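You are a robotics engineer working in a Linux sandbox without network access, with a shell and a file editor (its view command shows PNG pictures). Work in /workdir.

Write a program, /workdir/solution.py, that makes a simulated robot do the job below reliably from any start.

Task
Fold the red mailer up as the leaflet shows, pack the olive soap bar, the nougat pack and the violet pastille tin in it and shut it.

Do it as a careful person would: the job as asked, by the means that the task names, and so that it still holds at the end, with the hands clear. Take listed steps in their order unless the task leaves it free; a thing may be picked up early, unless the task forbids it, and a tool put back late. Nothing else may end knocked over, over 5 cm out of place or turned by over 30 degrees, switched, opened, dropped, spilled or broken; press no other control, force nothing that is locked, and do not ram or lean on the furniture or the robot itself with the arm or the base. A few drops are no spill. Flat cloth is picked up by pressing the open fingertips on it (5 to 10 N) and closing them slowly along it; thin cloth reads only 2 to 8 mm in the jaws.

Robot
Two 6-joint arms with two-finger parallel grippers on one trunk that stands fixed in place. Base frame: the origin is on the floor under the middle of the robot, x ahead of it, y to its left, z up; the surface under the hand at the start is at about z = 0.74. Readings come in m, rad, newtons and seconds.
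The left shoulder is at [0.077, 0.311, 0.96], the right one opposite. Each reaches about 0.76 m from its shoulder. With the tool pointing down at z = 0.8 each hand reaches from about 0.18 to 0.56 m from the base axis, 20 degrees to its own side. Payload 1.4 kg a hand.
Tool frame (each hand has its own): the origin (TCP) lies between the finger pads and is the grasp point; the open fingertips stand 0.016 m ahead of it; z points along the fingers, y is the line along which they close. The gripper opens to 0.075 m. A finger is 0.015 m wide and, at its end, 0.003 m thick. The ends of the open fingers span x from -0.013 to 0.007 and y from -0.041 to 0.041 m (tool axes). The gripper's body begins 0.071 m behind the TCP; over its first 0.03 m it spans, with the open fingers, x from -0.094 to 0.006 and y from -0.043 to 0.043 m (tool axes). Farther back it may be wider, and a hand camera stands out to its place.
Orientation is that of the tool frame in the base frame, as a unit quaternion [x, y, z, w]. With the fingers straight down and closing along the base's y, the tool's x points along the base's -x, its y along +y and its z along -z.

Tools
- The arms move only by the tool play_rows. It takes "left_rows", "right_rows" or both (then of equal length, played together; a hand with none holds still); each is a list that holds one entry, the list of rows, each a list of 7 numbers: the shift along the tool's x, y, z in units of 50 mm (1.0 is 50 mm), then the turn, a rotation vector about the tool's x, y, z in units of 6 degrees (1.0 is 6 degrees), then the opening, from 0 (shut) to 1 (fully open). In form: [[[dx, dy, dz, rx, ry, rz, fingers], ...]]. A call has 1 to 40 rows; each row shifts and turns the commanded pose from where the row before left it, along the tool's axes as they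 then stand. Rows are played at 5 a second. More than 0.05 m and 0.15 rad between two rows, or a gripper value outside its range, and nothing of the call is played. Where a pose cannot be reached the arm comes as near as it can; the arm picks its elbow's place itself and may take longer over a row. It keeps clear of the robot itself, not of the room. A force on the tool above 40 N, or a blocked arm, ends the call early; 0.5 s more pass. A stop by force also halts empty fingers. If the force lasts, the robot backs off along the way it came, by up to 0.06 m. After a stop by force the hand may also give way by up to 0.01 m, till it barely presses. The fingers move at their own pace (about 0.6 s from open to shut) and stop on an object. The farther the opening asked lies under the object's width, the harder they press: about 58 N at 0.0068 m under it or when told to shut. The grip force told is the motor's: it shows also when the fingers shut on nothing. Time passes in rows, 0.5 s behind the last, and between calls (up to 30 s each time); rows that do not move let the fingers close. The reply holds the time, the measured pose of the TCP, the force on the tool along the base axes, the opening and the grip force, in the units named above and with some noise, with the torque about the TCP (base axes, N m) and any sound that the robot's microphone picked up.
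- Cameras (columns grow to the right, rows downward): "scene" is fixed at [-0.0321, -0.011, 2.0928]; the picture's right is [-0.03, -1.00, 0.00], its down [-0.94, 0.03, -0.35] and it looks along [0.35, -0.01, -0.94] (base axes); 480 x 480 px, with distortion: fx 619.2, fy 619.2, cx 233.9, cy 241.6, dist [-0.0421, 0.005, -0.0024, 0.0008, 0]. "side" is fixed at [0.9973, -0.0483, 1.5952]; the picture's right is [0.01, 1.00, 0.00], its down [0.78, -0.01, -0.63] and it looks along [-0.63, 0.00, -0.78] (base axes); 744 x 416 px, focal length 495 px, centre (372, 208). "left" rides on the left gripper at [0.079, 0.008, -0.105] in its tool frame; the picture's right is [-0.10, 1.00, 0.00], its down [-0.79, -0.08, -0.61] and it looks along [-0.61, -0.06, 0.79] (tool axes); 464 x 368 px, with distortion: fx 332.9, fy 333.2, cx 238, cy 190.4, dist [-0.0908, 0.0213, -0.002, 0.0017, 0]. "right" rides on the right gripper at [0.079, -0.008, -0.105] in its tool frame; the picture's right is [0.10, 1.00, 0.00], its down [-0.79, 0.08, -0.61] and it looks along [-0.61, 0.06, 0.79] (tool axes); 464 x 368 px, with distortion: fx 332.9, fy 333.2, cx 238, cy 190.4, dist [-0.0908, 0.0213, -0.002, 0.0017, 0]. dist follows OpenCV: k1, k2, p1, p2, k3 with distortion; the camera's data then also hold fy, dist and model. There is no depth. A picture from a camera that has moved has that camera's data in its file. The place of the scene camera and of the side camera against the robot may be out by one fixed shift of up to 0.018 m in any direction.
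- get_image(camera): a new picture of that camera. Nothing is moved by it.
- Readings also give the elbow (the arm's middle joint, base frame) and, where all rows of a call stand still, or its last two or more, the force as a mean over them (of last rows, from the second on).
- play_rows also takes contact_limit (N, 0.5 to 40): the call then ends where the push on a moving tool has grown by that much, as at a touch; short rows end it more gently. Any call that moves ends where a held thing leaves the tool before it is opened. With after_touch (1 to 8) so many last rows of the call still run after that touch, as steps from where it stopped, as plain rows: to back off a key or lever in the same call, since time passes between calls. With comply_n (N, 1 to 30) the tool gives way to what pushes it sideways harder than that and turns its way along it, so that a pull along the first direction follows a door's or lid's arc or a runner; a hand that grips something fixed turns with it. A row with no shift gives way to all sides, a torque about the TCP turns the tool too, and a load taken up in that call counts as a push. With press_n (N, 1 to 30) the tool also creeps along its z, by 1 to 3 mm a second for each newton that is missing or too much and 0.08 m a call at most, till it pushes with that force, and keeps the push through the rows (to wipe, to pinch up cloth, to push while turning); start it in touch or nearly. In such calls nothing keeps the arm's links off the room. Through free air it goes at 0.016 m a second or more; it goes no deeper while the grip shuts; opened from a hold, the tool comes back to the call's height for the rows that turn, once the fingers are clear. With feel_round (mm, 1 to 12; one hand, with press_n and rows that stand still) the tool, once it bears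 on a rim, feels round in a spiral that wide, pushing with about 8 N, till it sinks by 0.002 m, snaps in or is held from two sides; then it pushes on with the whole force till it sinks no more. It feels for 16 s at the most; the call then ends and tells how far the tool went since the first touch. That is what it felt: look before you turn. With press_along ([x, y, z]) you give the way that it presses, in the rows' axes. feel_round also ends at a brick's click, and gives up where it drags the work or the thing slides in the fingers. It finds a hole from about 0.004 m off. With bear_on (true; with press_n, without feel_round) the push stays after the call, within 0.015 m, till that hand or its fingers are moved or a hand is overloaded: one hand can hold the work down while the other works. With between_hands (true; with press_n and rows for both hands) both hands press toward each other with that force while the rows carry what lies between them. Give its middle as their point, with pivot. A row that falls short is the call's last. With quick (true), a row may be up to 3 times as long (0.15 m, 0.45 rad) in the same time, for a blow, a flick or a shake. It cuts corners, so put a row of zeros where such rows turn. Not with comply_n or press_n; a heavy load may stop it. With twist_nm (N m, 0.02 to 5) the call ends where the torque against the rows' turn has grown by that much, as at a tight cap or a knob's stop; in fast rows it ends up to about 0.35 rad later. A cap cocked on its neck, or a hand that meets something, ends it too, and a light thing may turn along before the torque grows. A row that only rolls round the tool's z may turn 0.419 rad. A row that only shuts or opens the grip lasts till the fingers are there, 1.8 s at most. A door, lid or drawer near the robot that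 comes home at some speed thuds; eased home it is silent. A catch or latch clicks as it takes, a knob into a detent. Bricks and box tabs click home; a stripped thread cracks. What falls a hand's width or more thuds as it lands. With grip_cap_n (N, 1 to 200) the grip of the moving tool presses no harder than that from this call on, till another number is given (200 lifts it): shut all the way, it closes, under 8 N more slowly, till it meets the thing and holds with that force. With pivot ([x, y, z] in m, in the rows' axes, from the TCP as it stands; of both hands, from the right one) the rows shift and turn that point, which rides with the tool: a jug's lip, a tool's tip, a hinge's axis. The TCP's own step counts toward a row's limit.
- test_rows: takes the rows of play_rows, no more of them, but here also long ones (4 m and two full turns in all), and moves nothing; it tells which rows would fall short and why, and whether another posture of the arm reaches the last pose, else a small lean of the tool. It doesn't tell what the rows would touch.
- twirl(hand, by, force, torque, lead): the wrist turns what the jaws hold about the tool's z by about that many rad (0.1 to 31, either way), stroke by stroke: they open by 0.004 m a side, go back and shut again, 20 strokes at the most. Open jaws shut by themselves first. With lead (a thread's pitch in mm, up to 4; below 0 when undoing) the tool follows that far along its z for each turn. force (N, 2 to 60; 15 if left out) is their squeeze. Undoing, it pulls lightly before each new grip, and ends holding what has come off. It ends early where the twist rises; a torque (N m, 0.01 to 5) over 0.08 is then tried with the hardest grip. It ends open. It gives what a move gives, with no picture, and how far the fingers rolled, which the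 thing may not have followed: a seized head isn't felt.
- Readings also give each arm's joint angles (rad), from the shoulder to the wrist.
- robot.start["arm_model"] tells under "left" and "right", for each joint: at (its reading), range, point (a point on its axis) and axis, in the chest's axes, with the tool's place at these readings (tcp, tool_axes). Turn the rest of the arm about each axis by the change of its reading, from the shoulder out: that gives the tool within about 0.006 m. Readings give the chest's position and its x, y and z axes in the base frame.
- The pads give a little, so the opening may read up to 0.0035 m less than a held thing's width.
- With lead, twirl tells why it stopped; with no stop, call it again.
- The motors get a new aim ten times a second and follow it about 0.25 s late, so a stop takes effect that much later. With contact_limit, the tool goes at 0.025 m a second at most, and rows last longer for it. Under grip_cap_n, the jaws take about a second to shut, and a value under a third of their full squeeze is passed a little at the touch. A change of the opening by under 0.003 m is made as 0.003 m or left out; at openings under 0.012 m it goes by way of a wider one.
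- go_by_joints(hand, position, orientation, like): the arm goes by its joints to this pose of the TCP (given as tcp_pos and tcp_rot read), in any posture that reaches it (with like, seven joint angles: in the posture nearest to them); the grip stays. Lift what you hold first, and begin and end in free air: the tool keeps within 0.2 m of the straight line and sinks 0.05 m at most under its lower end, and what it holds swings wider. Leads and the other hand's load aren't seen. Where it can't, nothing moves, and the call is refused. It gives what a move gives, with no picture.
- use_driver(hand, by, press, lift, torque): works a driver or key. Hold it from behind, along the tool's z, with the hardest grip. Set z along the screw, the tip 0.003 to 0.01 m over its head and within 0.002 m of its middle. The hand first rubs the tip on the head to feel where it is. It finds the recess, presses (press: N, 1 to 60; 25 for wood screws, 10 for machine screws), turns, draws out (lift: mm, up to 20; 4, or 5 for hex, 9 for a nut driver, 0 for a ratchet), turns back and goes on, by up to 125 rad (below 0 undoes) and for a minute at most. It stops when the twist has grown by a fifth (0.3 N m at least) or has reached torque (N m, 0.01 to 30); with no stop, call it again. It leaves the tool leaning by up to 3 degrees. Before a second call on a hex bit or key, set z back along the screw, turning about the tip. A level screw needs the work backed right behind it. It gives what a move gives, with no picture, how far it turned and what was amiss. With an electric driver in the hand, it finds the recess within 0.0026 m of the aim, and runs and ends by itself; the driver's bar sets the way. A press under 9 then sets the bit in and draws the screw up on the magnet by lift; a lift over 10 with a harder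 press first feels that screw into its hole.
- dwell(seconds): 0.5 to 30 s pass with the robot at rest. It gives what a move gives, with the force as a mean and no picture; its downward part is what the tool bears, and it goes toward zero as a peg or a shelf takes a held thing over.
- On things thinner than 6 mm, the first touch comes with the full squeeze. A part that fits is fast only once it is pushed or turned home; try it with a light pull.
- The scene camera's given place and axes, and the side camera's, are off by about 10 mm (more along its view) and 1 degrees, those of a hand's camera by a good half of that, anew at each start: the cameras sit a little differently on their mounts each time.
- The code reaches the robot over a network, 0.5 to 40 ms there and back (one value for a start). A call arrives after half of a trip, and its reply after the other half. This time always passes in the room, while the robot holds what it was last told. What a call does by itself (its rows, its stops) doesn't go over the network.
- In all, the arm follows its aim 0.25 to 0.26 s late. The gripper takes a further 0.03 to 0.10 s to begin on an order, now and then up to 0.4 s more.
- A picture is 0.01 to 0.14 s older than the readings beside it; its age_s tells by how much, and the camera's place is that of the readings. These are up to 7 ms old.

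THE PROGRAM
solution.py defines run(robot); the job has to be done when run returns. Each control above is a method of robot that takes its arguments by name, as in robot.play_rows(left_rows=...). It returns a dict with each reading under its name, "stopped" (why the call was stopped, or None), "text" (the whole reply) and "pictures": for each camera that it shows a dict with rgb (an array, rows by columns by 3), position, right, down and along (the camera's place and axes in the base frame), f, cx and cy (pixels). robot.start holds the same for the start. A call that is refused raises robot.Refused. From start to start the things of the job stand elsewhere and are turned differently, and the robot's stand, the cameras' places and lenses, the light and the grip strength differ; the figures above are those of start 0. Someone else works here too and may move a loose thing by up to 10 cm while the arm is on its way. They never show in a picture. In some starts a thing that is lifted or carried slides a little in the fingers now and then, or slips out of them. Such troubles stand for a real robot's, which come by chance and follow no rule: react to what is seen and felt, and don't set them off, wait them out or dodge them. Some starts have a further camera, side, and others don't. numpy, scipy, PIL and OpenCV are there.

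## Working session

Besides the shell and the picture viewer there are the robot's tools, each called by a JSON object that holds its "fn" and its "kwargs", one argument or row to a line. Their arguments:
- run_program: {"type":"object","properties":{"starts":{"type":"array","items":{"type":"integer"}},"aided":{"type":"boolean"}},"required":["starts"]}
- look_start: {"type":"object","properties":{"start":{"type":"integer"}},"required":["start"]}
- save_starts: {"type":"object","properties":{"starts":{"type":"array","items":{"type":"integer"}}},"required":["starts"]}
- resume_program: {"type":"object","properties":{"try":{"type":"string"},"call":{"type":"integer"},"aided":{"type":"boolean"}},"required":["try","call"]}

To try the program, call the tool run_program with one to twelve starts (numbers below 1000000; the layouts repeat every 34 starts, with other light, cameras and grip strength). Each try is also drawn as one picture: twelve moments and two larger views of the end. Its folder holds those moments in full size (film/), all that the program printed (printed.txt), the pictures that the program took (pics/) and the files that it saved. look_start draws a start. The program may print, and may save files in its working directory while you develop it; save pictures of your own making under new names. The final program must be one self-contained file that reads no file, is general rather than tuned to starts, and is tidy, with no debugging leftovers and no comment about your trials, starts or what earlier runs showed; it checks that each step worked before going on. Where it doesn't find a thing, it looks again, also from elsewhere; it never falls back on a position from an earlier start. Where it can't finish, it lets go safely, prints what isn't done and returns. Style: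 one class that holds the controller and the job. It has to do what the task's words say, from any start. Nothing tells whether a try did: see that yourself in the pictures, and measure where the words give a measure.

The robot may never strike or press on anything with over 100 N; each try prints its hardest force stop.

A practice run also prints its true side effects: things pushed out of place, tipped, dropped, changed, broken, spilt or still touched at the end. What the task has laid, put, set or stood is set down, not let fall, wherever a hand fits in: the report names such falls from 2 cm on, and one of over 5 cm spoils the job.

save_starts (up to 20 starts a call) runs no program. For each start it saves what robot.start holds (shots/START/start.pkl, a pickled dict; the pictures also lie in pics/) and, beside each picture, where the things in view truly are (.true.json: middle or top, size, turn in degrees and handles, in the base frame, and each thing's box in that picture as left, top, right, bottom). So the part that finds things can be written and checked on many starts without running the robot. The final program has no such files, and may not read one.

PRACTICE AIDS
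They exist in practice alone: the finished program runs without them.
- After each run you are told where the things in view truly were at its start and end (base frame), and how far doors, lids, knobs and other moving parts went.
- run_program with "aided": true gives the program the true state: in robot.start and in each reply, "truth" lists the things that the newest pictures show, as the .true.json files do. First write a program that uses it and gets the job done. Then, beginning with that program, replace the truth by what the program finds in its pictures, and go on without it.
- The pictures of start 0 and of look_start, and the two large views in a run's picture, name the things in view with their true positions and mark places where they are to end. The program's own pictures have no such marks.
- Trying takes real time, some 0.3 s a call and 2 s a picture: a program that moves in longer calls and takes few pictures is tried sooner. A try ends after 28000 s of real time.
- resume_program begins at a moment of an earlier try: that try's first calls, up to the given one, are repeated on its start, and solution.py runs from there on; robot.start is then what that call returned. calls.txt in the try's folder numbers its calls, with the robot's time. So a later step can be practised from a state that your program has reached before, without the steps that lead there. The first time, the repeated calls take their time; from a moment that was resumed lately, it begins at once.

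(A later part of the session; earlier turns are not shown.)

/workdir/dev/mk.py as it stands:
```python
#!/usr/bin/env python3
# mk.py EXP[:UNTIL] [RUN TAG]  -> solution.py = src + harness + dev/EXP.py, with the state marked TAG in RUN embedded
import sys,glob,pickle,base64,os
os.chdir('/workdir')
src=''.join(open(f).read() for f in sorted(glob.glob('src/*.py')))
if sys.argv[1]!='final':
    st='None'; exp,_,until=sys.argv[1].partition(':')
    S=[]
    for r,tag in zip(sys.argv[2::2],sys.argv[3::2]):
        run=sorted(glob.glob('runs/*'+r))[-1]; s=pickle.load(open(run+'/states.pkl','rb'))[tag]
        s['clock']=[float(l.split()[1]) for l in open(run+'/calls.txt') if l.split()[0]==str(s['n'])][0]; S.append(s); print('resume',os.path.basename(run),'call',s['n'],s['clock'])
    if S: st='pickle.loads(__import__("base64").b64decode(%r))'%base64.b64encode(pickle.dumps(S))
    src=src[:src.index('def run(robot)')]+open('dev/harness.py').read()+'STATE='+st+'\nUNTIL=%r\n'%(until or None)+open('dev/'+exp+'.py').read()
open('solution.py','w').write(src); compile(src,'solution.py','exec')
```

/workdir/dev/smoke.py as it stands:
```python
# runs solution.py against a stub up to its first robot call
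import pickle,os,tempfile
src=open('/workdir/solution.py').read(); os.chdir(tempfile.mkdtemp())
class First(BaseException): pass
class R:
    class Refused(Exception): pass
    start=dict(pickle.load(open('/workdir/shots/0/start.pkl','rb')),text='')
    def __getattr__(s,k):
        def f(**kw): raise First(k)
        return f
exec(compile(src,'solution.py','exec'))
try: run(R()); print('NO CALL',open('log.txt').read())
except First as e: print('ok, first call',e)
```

```bash
cd /workdir && export OMP_NUM_THREADS=1 && cp -r src src_102 && python3 dev/mk.py final && python3 dev/smoke.py; awk 'length>120' solution.py | wc -l; wc -l solution.py; python3 -m pyflakes solution.py 2>&1 | head; grep -n "print(\|open(\|truth\|pickle" solution.py; cp solution.py tmp/final_102.py
```

```text
ok, first call play_rows
0
2303 solution.py
python3.13: No module named pyflakes
2287:                print(f'Not done: {step.what}, and all that comes after it.')
2292:                print(f'While {step.what}: {trouble}')
2297:            print(f"Not done: tucking in the lid's {' and '.join(astray)}.")
2299:            print('The mailer is folded, packed and shut.')
```

{"fn": "run_program", "kwargs": {
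  "starts": [10201,10202,10203,10205,10209,10211,10212,10213,10214,10218,10232,10233]
}}

```text
start 10201: the program ran to its end; ended at 1201 s after 558 calls; force stops 0; side effects: none; picture: runs/103_start10201/film.png
truly, at the start (base frame, m): red mailer middle [0.401, 0.063, 0.741], turned -62.0 degrees; olive soap bar middle [0.581, 0.275, 0.748], turned -79.0 degrees; red mailer inside top [0.405, 0.065, 0.743], turned -62.0 degrees; nougat pack middle [0.292, -0.176, 0.748], turned 31.0 degrees; violet pastille tin middle [0.424, 0.339, 0.748], turned -101.0 degrees; red mailer left inner wall middle [0.311, 0.235, 0.741], turned to 0.0 degrees (shut 90.0, open 0.0); red mailer left wall top middle [0.327, 0.205, 0.741], turned to 0.0 degrees (shut 90.0, open 0.0); red mailer left outer wall middle [0.343, 0.174, 0.741], turned to -0.0 degrees (shut 90.0, open 0.0); red mailer front wall middle [0.326, 0.024, 0.741], turned to 0.0 degrees (shut 90.0, open 0.0); red mailer right front ear middle [0.379, -0.076, 0.741], turned to -0.0 degrees (shut 90.0, open 0.0); red mailer left back ear middle [0.423, 0.203, 0.741], turned to 0.0 degrees (shut 90.0, open 0.0); red mailer left front ear middle [0.274, 0.125, 0.741], turned to -0.0 degrees (shut 90.0, open 0.0); red mailer left lid wing middle [0.503, 0.235, 0.741], turned to 0.0 degrees (shut 90.0, open 0.0); red mailer right outer wall middle [0.459, -0.048, 0.741], turned to -0.0 degrees (shut 90.0, open 0.0); red mailer back wall middle [0.477, 0.103, 0.741], turned to -0.0 degrees (shut 90.0, open 0.0); red mailer right wall top middle [0.475, -0.078, 0.741], turned to 0.0 degrees (shut 90.0, open 0.0)
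truly, at the end (base frame, m): red mailer middle [0.407, 0.045, 0.741], turned -77.0 degrees; small tower leg middle [0.299, -0.446, 0.766], turned 0.0 degrees; small tower leg middle [0.305, -0.383, 0.766], turned 90.0 degrees; small tower leg middle [0.299, -0.503, 0.766], turned -90.0 degrees; tower arch middle [0.368, -0.42, 0.762], turned -90.0 degrees; small tower leg middle [0.299, -0.314, 0.766], turned -90.0 degrees; tower arch middle [0.368, -0.335, 0.762], turned -90.0 degrees; narrow tower shaft middle [0.34, -0.56, 0.761], turned -90.0 degrees; tower arch middle [0.42, -0.42, 0.762], turned -90.0 degrees; tower arch middle [0.42, -0.335, 0.762], turned -90.0 degrees; large tower leg middle [0.487, -0.417, 0.773], turned -90.0 degrees; large tower leg middle [0.497, -0.331, 0.773], turned 180.0 degrees; tower base middle [0.5, -0.555, 0.747], turned -90.0 degrees; large tower leg middle [0.57, -0.417, 0.773], turned -90.0 degrees; large tower leg middle [0.57, -0.341, 0.773], turned 0.0 degrees
truly, parts that move: red mailer left inner wall turns from 90 (shut) to 0 (open) degrees: 0 at the start, 0 to 114.7 on the way, 86.7 at the end; red mailer left wall top turns from 90 (shut) to 0 (open) degrees: 0 at the start, -0.2 to 98.1 on the way, 92.7 at the end; red mailer left outer wall turns from 90 (shut) to 0 (open) degrees: -0 at the start, -0 to 90.4 on the way, 89.6 at the end; red mailer front wall turns from 90 (shut) to 0 (open) degrees: 0 at the start, -4 to 145 on the way, 89.4 at the end; red mailer right front ear turns from 90 (shut) to 0 (open) degrees: -0 at the start, -19.3 to 150.7 on the way, 89.5 at the end; red mailer left back ear turns from 90 (shut) to 0 (open) degrees: 0 at the start, -22.8 to 140.2 on the way, 89.5 at the end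; red mailer left front ear turns from 90 (shut) to 0 (open) degrees: -0 at the start, -19.3 to 150.6 on the way, 89.5 at the end; red mailer left lid wing turns from 90 (shut) to 0 (open) degrees: 0 at the start, 0 to 148.2 on the way, 89 at the end
The mailer is folded, packed and shut.

start 10202: the program ran to its end; ended at 1210 s after 600 calls; force stops 0; side effects: none; picture: runs/103_start10202/film.png
truly, at the start (base frame, m): red mailer middle [0.31, -0.009, 0.741], turned -108.0 degrees; olive soap bar middle [0.616, 0.095, 0.748], turned 0.0 degrees; red mailer inside top [0.313, -0.01, 0.743], turned -108.0 degrees; nougat pack middle [0.494, -0.346, 0.748], turned 44.0 degrees; violet pastille tin middle [0.473, 0.099, 0.748], turned -156.0 degrees; red mailer right wall top middle [0.26, -0.161, 0.741], turned to 0.0 degrees (shut 90.0, open 0.0); red mailer right outer wall middle [0.271, -0.128, 0.741], turned to -0.0 degrees (shut 90.0, open 0.0); red mailer right inner wall middle [0.25, -0.193, 0.741], turned to 0.0 degrees (shut 90.0, open 0.0); red mailer right back ear middle [0.354, -0.143, 0.741], turned to 0.0 degrees (shut 90.0, open 0.0); red mailer right front ear middle [0.194, -0.091, 0.741], turned to -0.0 degrees (shut 90.0, open 0.0); red mailer right lid wing middle [0.438, -0.161, 0.741], turned to 0.0 degrees (shut 90.0, open 0.0); red mailer back wall middle [0.391, -0.035, 0.741], turned to -0.0 degrees (shut 90.0, open 0.0); red mailer front wall middle [0.229, 0.018, 0.741], turned to 0.0 degrees (shut 90.0, open 0.0); red mailer lid middle [0.471, -0.061, 0.741], turned to -0.0 degrees (shut 90.0, open 0.0); red mailer tuck flap middle [0.547, -0.086, 0.741], turned to -0.0 degrees (shut 90.0, open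 0.0); red mailer left back ear middle [0.425, 0.073, 0.741], turned to 0.0 degrees (shut 90.0, open 0.0)
truly, at the end (base frame, m): small tower leg middle [0.249, -0.464, 0.766], turned -90.0 degrees; small tower leg middle [0.255, -0.533, 0.766], turned 90.0 degrees; small tower leg middle [0.249, -0.596, 0.766], turned 0.0 degrees; small tower leg middle [0.249, -0.653, 0.766], turned -90.0 degrees; tower arch middle [0.318, -0.485, 0.762], turned -90.0 degrees; tower arch middle [0.318, -0.57, 0.762], turned -90.0 degrees; red mailer left wall top middle [0.37, 0.058, 0.805], turned to 88.8 degrees (shut 90.0, open 0.0); narrow tower shaft middle [0.29, -0.71, 0.761], turned -90.0 degrees
truly, parts that move: red mailer right wall top turns from 90 (shut) to 0 (open) degrees: 0 at the start, 0 to 97.5 on the way, 92.5 at the end; red mailer right outer wall turns from 90 (shut) to 0 (open) degrees: -0 at the start, -0 to 90.5 on the way, 89.6 at the end; red mailer right inner wall turns from 90 (shut) to 0 (open) degrees: 0 at the start, 0 to 117.3 on the way, 86.9 at the end; red mailer right back ear turns from 90 (shut) to 0 (open) degrees: 0 at the start, -18.6 to 150.4 on the way, 89.5 at the end; red mailer right front ear turns from 90 (shut) to 0 (open) degrees: -0 at the start, -18.1 to 149.7 on the way, 89.5 at the end; red mailer right lid wing turns from 90 (shut) to 0 (open) degrees: 0 at the start, 0 to 157.4 on the way, 94.2 at the end; red mailer back wall turns from 90 (shut) to 0 (open) degrees: -0 at the start, -0 to 144.4 on the way, 91 at the end; red mailer front wall turns from 90 (shut) to 0 (open) degrees: 0 at the start, -1.8 to 144.5 on the way, 89.4 at the end
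While moving the nougat pack aside: the nougat pack is not in the jaws
The mailer is folded, packed and shut.

start 10203: the program ran to its end; ended at 1269 s after 656 calls; force stops 0; side effects: none; picture: runs/103_start10203/film.png
truly, at the start (base frame, m): red mailer middle [0.46, -0.189, 0.741], turned 24.0 degrees; olive soap bar middle [0.378, 0.127, 0.748], turned 115.0 degrees; red mailer inside top [0.458, -0.185, 0.743], turned 24.0 degrees; nougat pack middle [0.558, -0.375, 0.748], turned -121.0 degrees; violet pastille tin middle [0.677, 0.062, 0.748], turned -92.0 degrees; red mailer left wall top middle [0.314, -0.255, 0.741], turned to -0.0 degrees (shut 90.0, open 0.0); red mailer left outer wall middle [0.346, -0.24, 0.741], turned to -0.0 degrees (shut 90.0, open 0.0); red mailer left inner wall middle [0.283, -0.269, 0.741], turned to -0.0 degrees (shut 90.0, open 0.0); red mailer left back ear middle [0.321, -0.159, 0.741], turned to 0.0 degrees (shut 90.0, open 0.0); red mailer left front ear middle [0.391, -0.312, 0.741], turned to -0.0 degrees (shut 90.0, open 0.0); red mailer left lid wing middle [0.294, -0.078, 0.741], turned to 0.0 degrees (shut 90.0, open 0.0); red mailer back wall middle [0.424, -0.111, 0.741], turned to -0.0 degrees (shut 90.0, open 0.0); red mailer front wall middle [0.495, -0.267, 0.741], turned to 0.0 degrees (shut 90.0, open 0.0); red mailer lid middle [0.39, -0.035, 0.741], turned to -0.0 degrees (shut 90.0, open 0.0); tower arch middle [0.418, -0.485, 0.762], turned -90.0 degrees; red mailer right back ear middle [0.529, -0.066, 0.741], turned to 0.0 degrees (shut 90.0, open 0.0)
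truly, at the end (base frame, m): red mailer left wall top middle [0.362, 0.057, 0.805], turned to 87.7 degrees (shut 90.0, open 0.0); red mailer left outer wall middle [0.362, 0.061, 0.773], turned to 89.6 degrees (shut 90.0, open 0.0)
truly, parts that move: red mailer left wall top turns from 90 (shut) to 0 (open) degrees: -0 at the start, -0.1 to 98.3 on the way, 87.7 at the end; red mailer left outer wall turns from 90 (shut) to 0 (open) degrees: -0 at the start, -0 to 90.4 on the way, 89.6 at the end; red mailer left inner wall turns from 90 (shut) to 0 (open) degrees: -0 at the start, -0 to 120 on the way, 91.7 at the end; red mailer left back ear turns from 90 (shut) to 0 (open) degrees: 0 at the start, -21.2 to 146.9 on the way, 89.5 at the end; red mailer left front ear turns from 90 (shut) to 0 (open) degrees: -0 at the start, -15.7 to 147.7 on the way, 89.5 at the end; red mailer left lid wing turns from 90 (shut) to 0 (open) degrees: 0 at the start, 0 to 152.1 on the way, 90.9 at the end; red mailer back wall turns from 90 (shut) to 0 (open) degrees: -0 at the start, -0 to 145.4 on the way, 91 at the end; red mailer front wall turns from 90 (shut) to 0 (open) degrees: 0 at the start, -4.4 to 143.8 on the way, 89.4 at the end
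While moving the soap bar aside: the soap bar is no longer where it was
The mailer is folded, packed and shut.

start 10205: the program ran to its end; ended at 1164 s after 550 calls; force stops 0; side effects: none; picture: runs/103_start10205/film.png
truly, at the start (base frame, m): red mailer middle [0.392, 0.013, 0.741], turned -108.0 degrees; olive soap bar middle [0.277, 0.232, 0.748], turned 5.0 degrees; red mailer inside top [0.396, 0.012, 0.743], turned -108.0 degrees; nougat pack middle [0.608, -0.23, 0.748], turned -93.0 degrees; violet pastille tin middle [0.335, 0.322, 0.748], turned 78.0 degrees; red mailer left front ear middle [0.348, 0.147, 0.741], turned to -0.0 degrees (shut 90.0, open 0.0); red mailer left wall top middle [0.442, 0.165, 0.741], turned to 0.0 degrees (shut 90.0, open 0.0); red mailer left outer wall middle [0.431, 0.132, 0.741], turned to -0.0 degrees (shut 90.0, open 0.0); red mailer left inner wall middle [0.453, 0.198, 0.741], turned to 0.0 degrees (shut 90.0, open 0.0); red mailer right front ear middle [0.277, -0.069, 0.741], turned to -0.0 degrees (shut 90.0, open 0.0); red mailer front wall middle [0.311, 0.04, 0.741], turned to 0.0 degrees (shut 90.0, open 0.0); red mailer right outer wall middle [0.353, -0.106, 0.741], turned to -0.0 degrees (shut 90.0, open 0.0); red mailer right wall top middle [0.343, -0.139, 0.741], turned to 0.0 degrees (shut 90.0, open 0.0); red mailer right inner wall middle [0.332, -0.171, 0.741], turned to 0.0 degrees (shut 90.0, open 0.0); red mailer left back ear middle [0.508, 0.095, 0.741], turned to 0.0 degrees (shut 90.0, open 0.0); red mailer right back ear middle [0.437, -0.121, 0.741], turned to 0.0 degrees (shut 90.0, open 0.0)
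truly, at the end (base frame, m): red mailer left wall top middle [0.359, 0.14, 0.804], turned to 92.7 degrees (shut 90.0, open 0.0); red mailer left outer wall middle [0.358, 0.143, 0.773], turned to 89.6 degrees (shut 90.0, open 0.0); red mailer left inner wall middle [0.36, 0.136, 0.773], turned to 86.6 degrees (shut 90.0, open 0.0); red mailer left lid wing middle [0.362, 0.132, 0.779], turned to 89.2 degrees (shut 90.0, open 0.0); small tower leg middle [0.299, -0.503, 0.766], turned -90.0 degrees; small tower leg middle [0.299, -0.446, 0.766], turned 0.0 degrees; small tower leg middle [0.305, -0.383, 0.766], turned 90.0 degrees; red mailer lid middle [0.379, 0.052, 0.802], turned to 91.5 degrees (shut 90.0, open 0.0)
truly, parts that move: red mailer left front ear turns from 90 (shut) to 0 (open) degrees: -0 at the start, -20.9 to 158.6 on the way, 89.5 at the end; red mailer left wall top turns from 90 (shut) to 0 (open) degrees: 0 at the start, -0.2 to 98.2 on the way, 92.7 at the end; red mailer left outer wall turns from 90 (shut) to 0 (open) degrees: -0 at the start, -0 to 90.4 on the way, 89.6 at the end; red mailer left inner wall turns from 90 (shut) to 0 (open) degrees: 0 at the start, 0 to 116.7 on the way, 86.6 at the end; red mailer right front ear turns from 90 (shut) to 0 (open) degrees: -0 at the start, -20.9 to 149.4 on the way, 89.5 at the end; red mailer front wall turns from 90 (shut) to 0 (open) degrees: 0 at the start, -3.6 to 145.6 on the way, 89.4 at the end; red mailer right outer wall turns from 90 (shut) to 0 (open) degrees: -0 at the start, -0 to 90.5 on the way, 89.6 at the end; red mailer right wall top turns from 90 (shut) to 0 (open) degrees: 0 at the start, 0 to 97.9 on the way, 85.4 at the end
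The mailer is folded, packed and shut.

start 10209: the program ran to its end; ended at 1253 s after 600 calls; force stops 0; side effects: none; picture: runs/103_start10209/film.png
truly, at the start (base frame, m): red mailer middle [0.51, 0.11, 0.741], turned 156.0 degrees; olive soap bar middle [0.642, 0.305, 0.748], turned 20.0 degrees; red mailer inside top [0.508, 0.106, 0.743], turned 156.0 degrees; nougat pack middle [0.548, -0.198, 0.748], turned -34.0 degrees; violet pastille tin middle [0.4, 0.336, 0.748], turned -42.0 degrees; red mailer right lid wing middle [0.345, -0.003, 0.741], turned to 0.0 degrees (shut 90.0, open 0.0); red mailer right back ear middle [0.372, 0.079, 0.741], turned to 0.0 degrees (shut 90.0, open 0.0); red mailer tuck flap middle [0.408, -0.118, 0.741], turned to -0.0 degrees (shut 90.0, open 0.0); red mailer lid middle [0.441, -0.045, 0.741], turned to -0.0 degrees (shut 90.0, open 0.0); red mailer right inner wall middle [0.332, 0.189, 0.741], turned to -0.0 degrees (shut 90.0, open 0.0); red mailer right wall top middle [0.364, 0.175, 0.741], turned to -0.0 degrees (shut 90.0, open 0.0); red mailer back wall middle [0.475, 0.031, 0.741], turned to -0.0 degrees (shut 90.0, open 0.0); red mailer right outer wall middle [0.395, 0.161, 0.741], turned to -0.0 degrees (shut 90.0, open 0.0); red mailer right front ear middle [0.44, 0.233, 0.741], turned to -0.0 degrees (shut 90.0, open 0.0); red mailer left lid wing middle [0.537, -0.088, 0.741], turned to 0.0 degrees (shut 90.0, open 0.0); small tower leg middle [0.399, -0.314, 0.766], turned -90.0 degrees
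truly, at the end (base frame, m): small tower leg middle [0.399, -0.446, 0.766], turned 0.0 degrees; small tower leg middle [0.399, -0.503, 0.766], turned -90.0 degrees; small tower leg middle [0.405, -0.383, 0.766], turned 90.0 degrees; small tower leg middle [0.399, -0.314, 0.766], turned -90.0 degrees; tower arch middle [0.468, -0.42, 0.762], turned -90.0 degrees; narrow tower shaft middle [0.44, -0.56, 0.761], turned -90.0 degrees; tower arch middle [0.468, -0.335, 0.762], turned -90.0 degrees; tower arch middle [0.52, -0.42, 0.762], turned -90.0 degrees; tower arch middle [0.52, -0.335, 0.762], turned -90.0 degrees; large tower leg middle [0.587, -0.417, 0.773], turned -90.0 degrees; large tower leg middle [0.597, -0.331, 0.773], turned 180.0 degrees; tower base middle [0.6, -0.555, 0.747], turned -90.0 degrees
truly, parts that move: red mailer right lid wing turns from 90 (shut) to 0 (open) degrees: 0 at the start, 0 to 151.2 on the way, 90.4 at the end; red mailer right back ear turns from 90 (shut) to 0 (open) degrees: 0 at the start, -26.1 to 158.9 on the way, 89.5 at the end; red mailer tuck flap turns from 90 (shut) to 0 (open) degrees: -0 at the start, -0.3 to 134.8 on the way, 88.2 at the end; red mailer lid turns from 90 (shut) to 0 (open) degrees: -0 at the start, -3.3 to 91.5 on the way, 91.4 at the end; red mailer right inner wall turns from 90 (shut) to 0 (open) degrees: -0 at the start, -0 to 115.6 on the way, 91.6 at the end; red mailer right wall top turns from 90 (shut) to 0 (open) degrees: -0 at the start, -0.1 to 98.6 on the way, 87.7 at the end; red mailer back wall turns from 90 (shut) to 0 (open) degrees: -0 at the start, -0 to 147.1 on the way, 91 at the end; red mailer right outer wall turns from 90 (shut) to 0 (open) degrees: -0 at the start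, -2.1 to 90.5 on the way, 89.6 at the end
While packing the soap bar: stopped in row 1 (left hand): the held thing left the tool; the commanded pose is now the measured one
While packing the pastille tin: stopped in row 3 (left hand): the held thing left the tool; the commanded pose is now the measured one
The mailer is folded, packed and shut.

start 10211: the program ran to its end; ended at 1258 s after 629 calls; force stops 0; side effects: none; picture: runs/103_start10211/film.png
truly, at the start (base frame, m): red mailer middle [0.531, -0.088, 0.741], turned 73.0 degrees; olive soap bar middle [0.451, 0.244, 0.748], turned -168.0 degrees; red mailer inside top [0.527, -0.087, 0.743], turned 73.0 degrees; nougat pack middle [0.359, -0.323, 0.748], turned -116.0 degrees; violet pastille tin middle [0.354, 0.169, 0.748], turned 8.0 degrees; red mailer left lid wing middle [0.338, -0.139, 0.741], turned to 0.0 degrees (shut 90.0, open 0.0); red mailer left back ear middle [0.417, -0.172, 0.741], turned to 0.0 degrees (shut 90.0, open 0.0); red mailer left wall top middle [0.484, -0.241, 0.741], turned to 0.0 degrees (shut 90.0, open 0.0); red mailer left outer wall middle [0.494, -0.207, 0.741], turned to -0.0 degrees (shut 90.0, open 0.0); red mailer lid middle [0.368, -0.038, 0.741], turned to -0.0 degrees (shut 90.0, open 0.0); red mailer left inner wall middle [0.474, -0.273, 0.741], turned to 0.0 degrees (shut 90.0, open 0.0); red mailer back wall middle [0.449, -0.063, 0.741], turned to -0.0 degrees (shut 90.0, open 0.0); red mailer tuck flap middle [0.292, -0.015, 0.741], turned to -0.0 degrees (shut 90.0, open 0.0); small tower leg middle [0.349, -0.414, 0.766], turned -90.0 degrees; red mailer right lid wing middle [0.399, 0.062, 0.741], turned to 0.0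 degrees (shut 90.0, open 0.0); red mailer left front ear middle [0.578, -0.221, 0.741], turned to -0.0 degrees (shut 90.0, open 0.0)
truly, at the end (base frame, m): violet pastille tin middle [0.378, -0.045, 0.752], turned 55.0 degrees; red mailer left wall top middle [0.376, 0.078, 0.804], turned to 91.6 degrees (shut 90.0, open 0.0); red mailer left outer wall middle [0.375, 0.082, 0.773], turned to 89.6 degrees (shut 90.0, open 0.0); red mailer left lid wing middle [0.377, 0.069, 0.783], turned to 92.4 degrees (shut 90.0, open 0.0)
truly, parts that move: red mailer left lid wing turns from 90 (shut) to 0 (open) degrees: 0 at the start, 0 to 154.6 on the way, 92.4 at the end; red mailer left back ear turns from 90 (shut) to 0 (open) degrees: 0 at the start, -18.1 to 138.3 on the way, 89.5 at the end; red mailer left wall top turns from 90 (shut) to 0 (open) degrees: 0 at the start, -0.2 to 98.1 on the way, 91.6 at the end; red mailer left outer wall turns from 90 (shut) to 0 (open) degrees: -0 at the start, -0 to 90.4 on the way, 89.6 at the end; red mailer lid turns from 90 (shut) to 0 (open) degrees: -0 at the start, -3.5 to 90.5 on the way, 86.8 at the end; red mailer left inner wall turns from 90 (shut) to 0 (open) degrees: 0 at the start, 0 to 116 on the way, 87.7 at the end; red mailer back wall turns from 90 (shut) to 0 (open) degrees: -0 at the start, -0 to 144.2 on the way, 91.1 at the end; red mailer tuck flap turns from 90 (shut) to 0 (open) degrees: -0 at the start, -0 to 134.8 on the way, 92.7 at the end
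The mailer is folded, packed and shut.

start 10212: the program ran to its end; ended at 1213 s after 611 calls; force stops 0; side effects: none; picture: runs/103_start10212/film.png
truly, at the start (base frame, m): red mailer middle [0.463, -0.247, 0.741], turned -2.0 degrees; olive soap bar middle [0.412, 0.178, 0.748], turned -151.0 degrees; red mailer inside top [0.463, -0.243, 0.743], turned -2.0 degrees; nougat pack middle [0.359, -0.417, 0.748], turned 88.0 degrees; violet pastille tin middle [0.331, 0.04, 0.748], turned 84.0 degrees; red mailer left lid wing middle [0.362, -0.074, 0.741], turned to 0.0 degrees (shut 90.0, open 0.0); red mailer left front ear middle [0.346, -0.327, 0.741], turned to -0.0 degrees (shut 90.0, open 0.0); red mailer left wall top middle [0.303, -0.242, 0.741], turned to 0.0 degrees (shut 90.0, open 0.0); red mailer left outer wall middle [0.338, -0.243, 0.741], turned to -0.0 degrees (shut 90.0, open 0.0); red mailer left inner wall middle [0.269, -0.241, 0.741], turned to 0.0 degrees (shut 90.0, open 0.0); small tower leg middle [0.299, -0.464, 0.766], turned -90.0 degrees; red mailer tuck flap middle [0.47, 0.003, 0.741], turned to -0.0 degrees (shut 90.0, open 0.0); red mailer front wall middle [0.46, -0.332, 0.741], turned to 0.0 degrees (shut 90.0, open 0.0); tower arch middle [0.368, -0.485, 0.762], turned -90.0 degrees; red mailer left back ear middle [0.351, -0.159, 0.741], turned to 0.0 degrees (shut 90.0, open 0.0); red mailer lid middle [0.467, -0.077, 0.741], turned to -0.0 degrees (shut 90.0, open 0.0)
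truly, at the end (base frame, m): small tower leg middle [0.299, -0.464, 0.766], turned -90.0 degrees; small tower leg middle [0.305, -0.533, 0.766], turned 90.0 degrees; small tower leg middle [0.299, -0.596, 0.766], turned 0.0 degrees; red mailer left wall top middle [0.366, 0.059, 0.805], turned to 86.7 degrees (shut 90.0, open 0.0); small tower leg middle [0.299, -0.653, 0.766], turned -90.0 degrees; red mailer left outer wall middle [0.365, 0.062, 0.773], turned to 89.6 degrees (shut 90.0, open 0.0); red mailer left inner wall middle [0.366, 0.055, 0.774], turned to 92.6 degrees (shut 90.0, open 0.0)
truly, parts that move: red mailer left lid wing turns from 90 (shut) to 0 (open) degrees: 0 at the start, 0 to 151.7 on the way, 90.7 at the end; red mailer left front ear turns from 90 (shut) to 0 (open) degrees: -0 at the start, -18.8 to 149 on the way, 89.5 at the end; red mailer left wall top turns from 90 (shut) to 0 (open) degrees: 0 at the start, -0.1 to 98.1 on the way, 86.7 at the end; red mailer left outer wall turns from 90 (shut) to 0 (open) degrees: -0 at the start, -0 to 90.4 on the way, 89.6 at the end; red mailer left inner wall turns from 90 (shut) to 0 (open) degrees: 0 at the start, 0 to 113.6 on the way, 92.6 at the end; red mailer tuck flap turns from 90 (shut) to 0 (open) degrees: -0 at the start, -0 to 131.8 on the way, 88.1 at the end; red mailer front wall turns from 90 (shut) to 0 (open) degrees: 0 at the start, -3.1 to 144.8 on the way, 89.4 at the end; red mailer left back ear turns from 90 (shut) to 0 (open) degrees: 0 at the start, -18.4 to 148.3 on the way, 89.5 at the end
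The mailer is folded, packed and shut.

start 10213: the program ran to its end; ended at 1166 s after 634 calls; force stops 0; side effects: none; picture: runs/103_start10213/film.png
truly, at the start (base frame, m): red mailer middle [0.485, 0.033, 0.741], turned 65.0 degrees; olive soap bar middle [0.378, 0.28, 0.748], turned 36.0 degrees; red mailer inside top [0.481, 0.034, 0.743], turned 65.0 degrees; nougat pack middle [0.473, -0.257, 0.748], turned 125.0 degrees; violet pastille tin middle [0.275, 0.278, 0.748], turned -39.0 degrees; red mailer tuck flap middle [0.258, 0.137, 0.741], turned to -0.0 degrees (shut 90.0, open 0.0); red mailer lid middle [0.331, 0.103, 0.741], turned to -0.0 degrees (shut 90.0, open 0.0); red mailer right lid wing middle [0.375, 0.199, 0.741], turned to 0.0 degrees (shut 90.0, open 0.0); red mailer left lid wing middle [0.287, 0.008, 0.741], turned to 0.0 degrees (shut 90.0, open 0.0); red mailer left back ear middle [0.361, -0.036, 0.741], turned to 0.0 degrees (shut 90.0, open 0.0); red mailer back wall middle [0.407, 0.068, 0.741], turned to -0.0 degrees (shut 90.0, open 0.0); red mailer right back ear middle [0.456, 0.171, 0.741], turned to 0.0 degrees (shut 90.0, open 0.0); red mailer left wall top middle [0.419, -0.113, 0.741], turned to 0.0 degrees (shut 90.0, open 0.0); red mailer left inner wall middle [0.404, -0.144, 0.741], turned to 0.0 degrees (shut 90.0, open 0.0); red mailer left outer wall middle [0.433, -0.081, 0.741], turned to -0.0 degrees (shut 90.0, open 0.0); red mailer right outer wall middle [0.537, 0.146, 0.741], turned to -0.0 degrees (shut 90.0, open 0.0)
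truly, at the end (base frame, m): small tower leg middle [0.305, -0.433, 0.766], turned 90.0 degrees; small tower leg middle [0.299, -0.496, 0.766], turned 0.0 degrees; small tower leg middle [0.299, -0.364, 0.766], turned -90.0 degrees; tower arch middle [0.368, -0.47, 0.762], turned -90.0 degrees; small tower leg middle [0.299, -0.553, 0.766], turned -90.0 degrees; tower arch middle [0.368, -0.385, 0.762], turned -90.0 degrees; tower arch middle [0.42, -0.47, 0.762], turned -90.0 degrees; tower arch middle [0.42, -0.385, 0.762], turned -90.0 degrees; narrow tower shaft middle [0.34, -0.61, 0.761], turned -90.0 degrees; large tower leg middle [0.487, -0.467, 0.773], turned -90.0 degrees; large tower leg middle [0.497, -0.381, 0.773], turned 180.0 degrees; red mailer left wall top middle [0.355, 0.128, 0.804], turned to 92.6 degrees (shut 90.0, open 0.0); tower base middle [0.5, -0.605, 0.747], turned -90.0 degrees; large tower leg middle [0.57, -0.467, 0.773], turned -90.0 degrees; red mailer left outer wall middle [0.354, 0.132, 0.773], turned to 89.6 degrees (shut 90.0, open 0.0); large tower leg middle [0.57, -0.391, 0.773], turned 0.0 degrees
truly, parts that move: red mailer tuck flap turns from 90 (shut) to 0 (open) degrees: -0 at the start, -0 to 134.4 on the way, 90.2 at the end; red mailer lid turns from 90 (shut) to 0 (open) degrees: -0 at the start, -3.5 to 89.8 on the way, 89.4 at the end; red mailer right lid wing turns from 90 (shut) to 0 (open) degrees: 0 at the start, 0 to 157.1 on the way, 93.2 at the end; red mailer left lid wing turns from 90 (shut) to 0 (open) degrees: 0 at the start, 0 to 147.2 on the way, 89 at the end; red mailer left back ear turns from 90 (shut) to 0 (open) degrees: 0 at the start, -23.7 to 140 on the way, 89.5 at the end; red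 mailer back wall turns from 90 (shut) to 0 (open) degrees: -0 at the start, -0 to 146.3 on the way, 91.2 at the end; red mailer right back ear turns from 90 (shut) to 0 (open) degrees: 0 at the start, -23.7 to 147.2 on the way, 89.5 at the end; red mailer left wall top turns from 90 (shut) to 0 (open) degrees: 0 at the start, -0.2 to 98.2 on the way, 92.6 at the end
The mailer is folded, packed and shut.

start 10214: the program ran to its end; ended at 1234 s after 610 calls; force stops 0; side effects: none; picture: runs/103_start10214/film.png
truly, at the start (base frame, m): red mailer middle [0.531, -0.176, 0.741], turned 76.0 degrees; olive soap bar middle [0.439, 0.082, 0.748], turned 155.0 degrees; red mailer inside top [0.527, -0.175, 0.743], turned 76.0 degrees; nougat pack middle [0.414, -0.389, 0.748], turned 52.0 degrees; violet pastille tin middle [0.537, 0.171, 0.748], turned 47.0 degrees; red mailer right lid wing middle [0.391, -0.034, 0.741], turned to 0.0 degrees (shut 90.0, open 0.0); red mailer right back ear middle [0.476, -0.046, 0.741], turned to 0.0 degrees (shut 90.0, open 0.0); red mailer tuck flap middle [0.288, -0.117, 0.741], turned to -0.0 degrees (shut 90.0, open 0.0); red mailer lid middle [0.366, -0.136, 0.741], turned to -0.0 degrees (shut 90.0, open 0.0); red mailer left lid wing middle [0.341, -0.238, 0.741], turned to 0.0 degrees (shut 90.0, open 0.0); red mailer back wall middle [0.448, -0.156, 0.741], turned to -0.0 degrees (shut 90.0, open 0.0); red mailer left back ear middle [0.423, -0.267, 0.741], turned to 0.0 degrees (shut 90.0, open 0.0); red mailer right inner wall middle [0.577, 0.013, 0.741], turned to 0.0 degrees (shut 90.0, open 0.0); red mailer right wall top middle [0.569, -0.021, 0.741], turned to 0.0 degrees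 (shut 90.0, open 0.0); red mailer right outer wall middle [0.56, -0.055, 0.741], turned to -0.0 degrees (shut 90.0, open 0.0); red mailer left outer wall middle [0.502, -0.298, 0.741], turned to -0.0 degrees (shut 90.0, open 0.0)
truly, at the end (base frame, m): red mailer left wall top middle [0.357, 0.057, 0.805], turned to 85.6 degrees (shut 90.0, open 0.0); red mailer left outer wall middle [0.356, 0.061, 0.773], turned to 89.6 degrees (shut 90.0, open 0.0)
truly, parts that move: red mailer right lid wing turns from 90 (shut) to 0 (open) degrees: 0 at the start, 0 to 154.7 on the way, 92.5 at the end; red mailer right back ear turns from 90 (shut) to 0 (open) degrees: 0 at the start, -20.7 to 144.5 on the way, 89.5 at the end; red mailer tuck flap turns from 90 (shut) to 0 (open) degrees: -0 at the start, -0 to 132.7 on the way, 88.2 at the end; red mailer lid turns from 90 (shut) to 0 (open) degrees: -0 at the start, -3.3 to 91.5 on the way, 91.4 at the end; red mailer left lid wing turns from 90 (shut) to 0 (open) degrees: 0 at the start, 0 to 149.9 on the way, 89.4 at the end; red mailer back wall turns from 90 (shut) to 0 (open) degrees: -0 at the start, -0 to 145.2 on the way, 91 at the end; red mailer left back ear turns from 90 (shut) to 0 (open) degrees: 0 at the start, -20.7 to 147.7 on the way, 89.5 at the end; red mailer right inner wall turns from 90 (shut) to 0 (open) degrees: 0 at the start, 0 to 116.4 on the way, 94.5 at the end
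The mailer is folded, packed and shut.

start 10218: the program ran to its end; ended at 1302 s after 641 calls; force stops 0; side effects: none; picture: runs/103_start10218/film.png
truly, at the start (base frame, m): red mailer middle [0.465, 0.078, 0.741], turned -95.0 degrees; olive soap bar middle [0.739, 0.255, 0.748], turned -54.0 degrees; red mailer inside top [0.469, 0.078, 0.743], turned -95.0 degrees; nougat pack middle [0.687, -0.244, 0.748], turned -126.0 degrees; violet pastille tin middle [0.607, 0.302, 0.748], turned 111.0 degrees; red mailer right front ear middle [0.371, -0.027, 0.741], turned to -0.0 degrees (shut 90.0, open 0.0); red mailer right inner wall middle [0.448, -0.115, 0.741], turned to 0.0 degrees (shut 90.0, open 0.0); red mailer right wall top middle [0.451, -0.081, 0.741], turned to 0.0 degrees (shut 90.0, open 0.0); red mailer right outer wall middle [0.454, -0.046, 0.741], turned to -0.0 degrees (shut 90.0, open 0.0); red mailer front wall middle [0.38, 0.086, 0.741], turned to -0.0 degrees (shut 90.0, open 0.0); red mailer left front ear middle [0.392, 0.199, 0.741], turned to -0.0 degrees (shut 90.0, open 0.0); red mailer right back ear middle [0.539, -0.043, 0.741], turned to 0.0 degrees (shut 90.0, open 0.0); small tower leg middle [0.449, -0.314, 0.766], turned -90.0 degrees; red mailer left wall top middle [0.48, 0.237, 0.741], turned to 0.0 degrees (shut 90.0, open 0.0); red mailer left outer wall middle [0.477, 0.203, 0.741], turned to -0.0 degrees (shut 90.0, open 0.0); red mailer left inner wall middle [0.483, 0.272, 0.741], turned to 0.0 degrees (shut 90.0, open 0.0)
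truly, at the end (base frame, m): red mailer middle [0.438, 0.078, 0.741], turned -76.0 degrees; small tower leg middle [0.449, -0.446, 0.766], turned 0.0 degrees; small tower leg middle [0.449, -0.503, 0.766], turned -90.0 degrees; small tower leg middle [0.455, -0.383, 0.766], turned 90.0 degrees; small tower leg middle [0.449, -0.314, 0.766], turned -90.0 degrees; tower arch middle [0.518, -0.42, 0.762], turned -90.0 degrees; narrow tower shaft middle [0.49, -0.56, 0.761], turned -90.0 degrees; tower arch middle [0.518, -0.335, 0.762], turned -90.0 degrees; tower arch middle [0.57, -0.42, 0.762], turned -90.0 degrees; tower arch middle [0.57, -0.335, 0.762], turned -90.0 degrees; large tower leg middle [0.637, -0.417, 0.773], turned -90.0 degrees
truly, parts that move: red mailer right front ear turns from 90 (shut) to 0 (open) degrees: -0 at the start, -22.6 to 149.3 on the way, 89.5 at the end; red mailer right inner wall turns from 90 (shut) to 0 (open) degrees: 0 at the start, 0 to 112.1 on the way, 87.5 at the end; red mailer right wall top turns from 90 (shut) to 0 (open) degrees: 0 at the start, 0 to 97.9 on the way, 91.8 at the end; red mailer right outer wall turns from 90 (shut) to 0 (open) degrees: -0 at the start, -2.1 to 90.5 on the way, 89.6 at the end; red mailer front wall turns from 90 (shut) to 0 (open) degrees: -0 at the start, -3.9 to 146.2 on the way, 89.4 at the end; red mailer left front ear turns from 90 (shut) to 0 (open) degrees: -0 at the start, -22.6 to 150.1 on the way, 89.5 at the end; red mailer right back ear turns from 90 (shut) to 0 (open) degrees: 0 at the start, -22.5 to 152.3 on the way, 89.5 at the end; red mailer left wall top turns from 90 (shut) to 0 (open) degrees: 0 at the start, -0.2 to 98.1 on the way, 92.6 at the end
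The mailer is folded, packed and shut.

start 10232: the program ran to its end; ended at 421 s after 227 calls; force stops 0; side effects: gift soap on the floor; gift soap was dropped, not set down; picture: runs/103_start10232/film.png
truly, at the start (base frame, m): red mailer middle [0.5, -0.054, 0.741], turned 153.0 degrees; olive soap bar middle [0.646, 0.085, 0.748], turned -105.0 degrees; red mailer inside top [0.498, -0.058, 0.743], turned 153.0 degrees; nougat pack middle [0.49, -0.426, 0.748], turned -83.0 degrees; violet pastille tin middle [0.394, 0.142, 0.748], turned 63.0 degrees; red mailer right inner wall middle [0.327, 0.035, 0.741], turned to -0.0 degrees (shut 90.0, open 0.0); red mailer right wall top middle [0.357, 0.019, 0.741], turned to -0.0 degrees (shut 90.0, open 0.0); red mailer right front ear middle [0.437, 0.073, 0.741], turned to -0.0 degrees (shut 90.0, open 0.0); red mailer right outer wall middle [0.388, 0.003, 0.741], turned to -0.0 degrees (shut 90.0, open 0.0); red mailer right lid wing middle [0.329, -0.157, 0.741], turned to 0.0 degrees (shut 90.0, open 0.0); red mailer right back ear middle [0.36, -0.077, 0.741], turned to 0.0 degrees (shut 90.0, open 0.0); red mailer lid middle [0.422, -0.205, 0.741], turned to -0.0 degrees (shut 90.0, open 0.0); red mailer tuck flap middle [0.386, -0.276, 0.741], turned to -0.0 degrees (shut 90.0, open 0.0); red mailer front wall middle [0.539, 0.022, 0.741], turned to 0.0 degrees (shut 90.0, open 0.0); red mailer back wall middle [0.461, -0.13, 0.741], turned to -0.0 degrees (shut 90.0, open 0.0); red mailer left lid wing middle [0.516, -0.253, 0.741], turned to 0.0 degrees (shut 90.0, open 0.0)
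truly, at the end (base frame, m): red mailer middle [0.5, -0.054, 0.741], turned 153.0 degrees; olive soap bar middle [0.673, 0.327, 0.008], turned -88.0 degrees; red mailer inside top [0.498, -0.058, 0.743], turned 153.0 degrees; nougat pack middle [0.49, -0.426, 0.748], turned -83.0 degrees; violet pastille tin middle [0.394, 0.142, 0.748], turned 63.0 degrees
truly, parts that move: red mailer right inner wall turns from 90 (shut) to 0 (open) degrees: -0 at the start, -0 to -0 on the way, -0 at the end; red mailer right wall top turns from 90 (shut) to 0 (open) degrees: -0 at the start, -0 to -0 on the way, -0 at the end; red mailer right front ear turns from 90 (shut) to 0 (open) degrees: -0 at the start, -0 to -0 on the way, -0 at the end; red mailer right outer wall turns from 90 (shut) to 0 (open) degrees: -0 at the start, -0 to -0 on the way, -0 at the end; red mailer right lid wing turns from 90 (shut) to 0 (open) degrees: 0 at the start, 0 to 0 on the way, 0 at the end; red mailer right back ear turns from 90 (shut) to 0 (open) degrees: 0 at the start, 0 to 0 on the way, 0 at the end; red mailer lid turns from 90 (shut) to 0 (open) degrees: -0 at the start, -0 to -0 on the way, -0 at the end; red mailer tuck flap turns from 90 (shut) to 0 (open) degrees: -0 at the start, -0 to -0 on the way, -0 at the end
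While moving the soap bar aside: the soap bar is nowhere to be seen
While finding the soap bar: the soap bar is nowhere to be seen
While finding the soap bar: the soap bar is nowhere to be seen
While finding the soap bar: the soap bar is nowhere to be seen
While finding the soap bar: the soap bar is nowhere to be seen
While finding the soap bar: the soap bar is nowhere to be seen
While finding the soap bar: the soap bar is nowhere to be seen
While finding the soap bar: the soap bar is nowhere to be seen
While finding the soap bar: the soap bar is nowhere to be seen
While finding the soap bar: the soap bar is nowhere to be seen
Not done: finding the soap bar, and all that comes after it.

start 10233: the program ran to its end; ended at 1289 s after 642 calls; force stops 1, the hardest at 40 N; side effects: none; picture: runs/103_start10233/film.png
truly, at the start (base frame, m): red mailer middle [0.492, -0.077, 0.741], turned 10.0 degrees; olive soap bar middle [0.309, 0.22, 0.748], turned 145.0 degrees; red mailer inside top [0.491, -0.073, 0.743], turned 10.0 degrees; nougat pack middle [0.442, -0.261, 0.748], turned 69.0 degrees; violet pastille tin middle [0.457, 0.266, 0.748], turned -7.0 degrees; red mailer left front ear middle [0.395, -0.179, 0.741], turned to -0.0 degrees (shut 90.0, open 0.0); red mailer left wall top middle [0.335, -0.105, 0.741], turned to 0.0 degrees (shut 90.0, open 0.0); red mailer left outer wall middle [0.369, -0.099, 0.741], turned to -0.0 degrees (shut 90.0, open 0.0); red mailer left lid wing middle [0.359, 0.072, 0.741], turned to 0.0 degrees (shut 90.0, open 0.0); red mailer left inner wall middle [0.301, -0.111, 0.741], turned to 0.0 degrees (shut 90.0, open 0.0); red mailer tuck flap middle [0.449, 0.169, 0.741], turned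 to -0.0 degrees (shut 90.0, open 0.0); red mailer front wall middle [0.507, -0.161, 0.741], turned to 0.0 degrees (shut 90.0, open 0.0); red mailer left back ear middle [0.365, -0.014, 0.741], turned to 0.0 degrees (shut 90.0, open 0.0); red mailer lid middle [0.463, 0.09, 0.741], turned to -0.0 degrees (shut 90.0, open 0.0); small tower leg middle [0.299, -0.364, 0.766], turned -90.0 degrees; tower arch middle [0.368, -0.385, 0.762], turned -90.0 degrees
truly, at the end (base frame, m): small tower leg middle [0.305, -0.433, 0.766], turned 90.0 degrees; small tower leg middle [0.299, -0.496, 0.766], turned 0.0 degrees; small tower leg middle [0.299, -0.364, 0.766], turned -90.0 degrees; tower arch middle [0.368, -0.47, 0.762], turned -90.0 degrees; small tower leg middle [0.299, -0.553, 0.766], turned -90.0 degrees; tower arch middle [0.368, -0.385, 0.762], turned -90.0 degrees; tower arch middle [0.42, -0.47, 0.762], turned -90.0 degrees; tower arch middle [0.42, -0.385, 0.762], turned -90.0 degrees; narrow tower shaft middle [0.34, -0.61, 0.761], turned -90.0 degrees; large tower leg middle [0.487, -0.467, 0.773], turned -90.0 degrees; large tower leg middle [0.497, -0.381, 0.773], turned 180.0 degrees; tower base middle [0.5, -0.605, 0.747], turned -90.0 degrees; large tower leg middle [0.57, -0.467, 0.773], turned -90.0 degrees; large tower leg middle [0.57, -0.391, 0.773], turned 0.0 degrees
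truly, parts that move: red mailer left front ear turns from 90 (shut) to 0 (open) degrees: -0 at the start, -20.8 to 151.6 on the way, 89.5 at the end; red mailer left wall top turns from 90 (shut) to 0 (open) degrees: 0 at the start, -0.2 to 98 on the way, 88.2 at the end; red mailer left outer wall turns from 90 (shut) to 0 (open) degrees: -0 at the start, -0.4 to 90.4 on the way, 89.6 at the end; red mailer left lid wing turns from 90 (shut) to 0 (open) degrees: 0 at the start, 0 to 153.9 on the way, 92 at the end; red mailer left inner wall turns from 90 (shut) to 0 (open) degrees: 0 at the start, 0 to 117.2 on the way, 91.1 at the end; red mailer tuck flap turns from 90 (shut) to 0 (open) degrees: -0 at the start, -0 to 131.8 on the way, 90.1 at the end; red mailer front wall turns from 90 (shut) to 0 (open) degrees: 0 at the start, -1.4 to 145.5 on the way, 89.2 at the end; red mailer left back ear turns from 90 (shut) to 0 (open) degrees: 0 at the start, -24.6 to 142.7 on the way, 89.5 at the end
While turning the blank: the right hand does not get to its place
While packing the soap bar: the right hand does not get to its place
While packing the soap bar: stopped in row 5 (right hand): the force on the tool passed its limit at 40 N (the readings are from after the stop); the commanded pose is now the measured one
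The mailer is folded, packed and shut.
```

```bash
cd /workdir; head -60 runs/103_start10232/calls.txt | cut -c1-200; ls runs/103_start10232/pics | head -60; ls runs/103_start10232
```

```text
1 3.0 s play_rows
2 7.2 s play_rows
3 7.2 s get_image
4 7.2 s get_image
5 11.8 s play_rows
6 11.9 s get_image
7 14.6 s play_rows
8 14.6 s get_image
9 18.5 s play_rows
10 18.5 s get_image
11 22.4 s play_rows
12 22.4 s get_image
13 24.9 s play_rows
14 24.9 s get_image
15 27.5 s play_rows
16 27.5 s get_image
17 32.4 s play_rows
18 38.3 s play_rows
19 38.3 s get_image
20 41.5 s play_rows
21 41.5 s get_image
22 46.4 s play_rows
23 46.4 s get_image
24 49.9 s play_rows
25 49.9 s get_image
26 53.5 s play_rows
27 53.5 s get_image
28 56.9 s play_rows
29 56.9 s get_image
30 64.5 s play_rows
31 72.8 s get_image
32 72.8 s get_image
33 73.3 s get_image
34 73.3 s get_image
35 73.9 s get_image
36 73.9 s get_image
37 74.4 s get_image
38 74.5 s get_image
39 80.2 s play_rows
40 80.2 s get_image
41 81.3 s play_rows
42 82.0 s play_rows
43 82.7 s play_rows
44 83.4 s play_rows
45 85.2 s play_rows
46 88.4 s play_rows
47 89.5 s play_rows
48 93.4 s play_rows
49 94.1 s play_rows
50 94.8 s play_rows
51 96.0 s play_rows
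52 96.7 s play_rows
53 98.0 s play_rows
54 98.9 s play_rows
55 100.5 s play_rows
56 103.7 s play_rows
57 103.7 s get_image
58 103.7 s get_image
59 105.7 s play_rows
60 109.3 s play_rows
000_left.json
000_left.png
000_right.json
000_right.png
000_scene.json
000_scene.png
000_side.json
000_side.png
004_scene.json
004_scene.png
005_side.json
005_side.png
007_left.json
007_left.png
010_left.json
010_left.png
012_left.json
012_left.png
015_left.json
015_left.png
017_left.json
017_left.png
020_left.json
020_left.png
024_right.json
024_right.png
026_right.json
026_right.png
029_right.json
029_right.png
031_right.json
031_right.png
034_right.json
034_right.png
036_right.json
036_right.png
039_scene.json
039_scene.png
040_side.json
040_side.png
041_scene.json
041_scene.png
042_side.json
042_side.png
043_scene.json
043_scene.png
044_side.json
044_side.png
045_scene.json
045_scene.png
046_side.json
046_side.png
049_left.json
049_left.png
069_scene.json
069_scene.png
070_side.json
070_side.png
074_left.json
074_left.png
calls.txt
film
film.png
pics
printed.txt
solution.py
```

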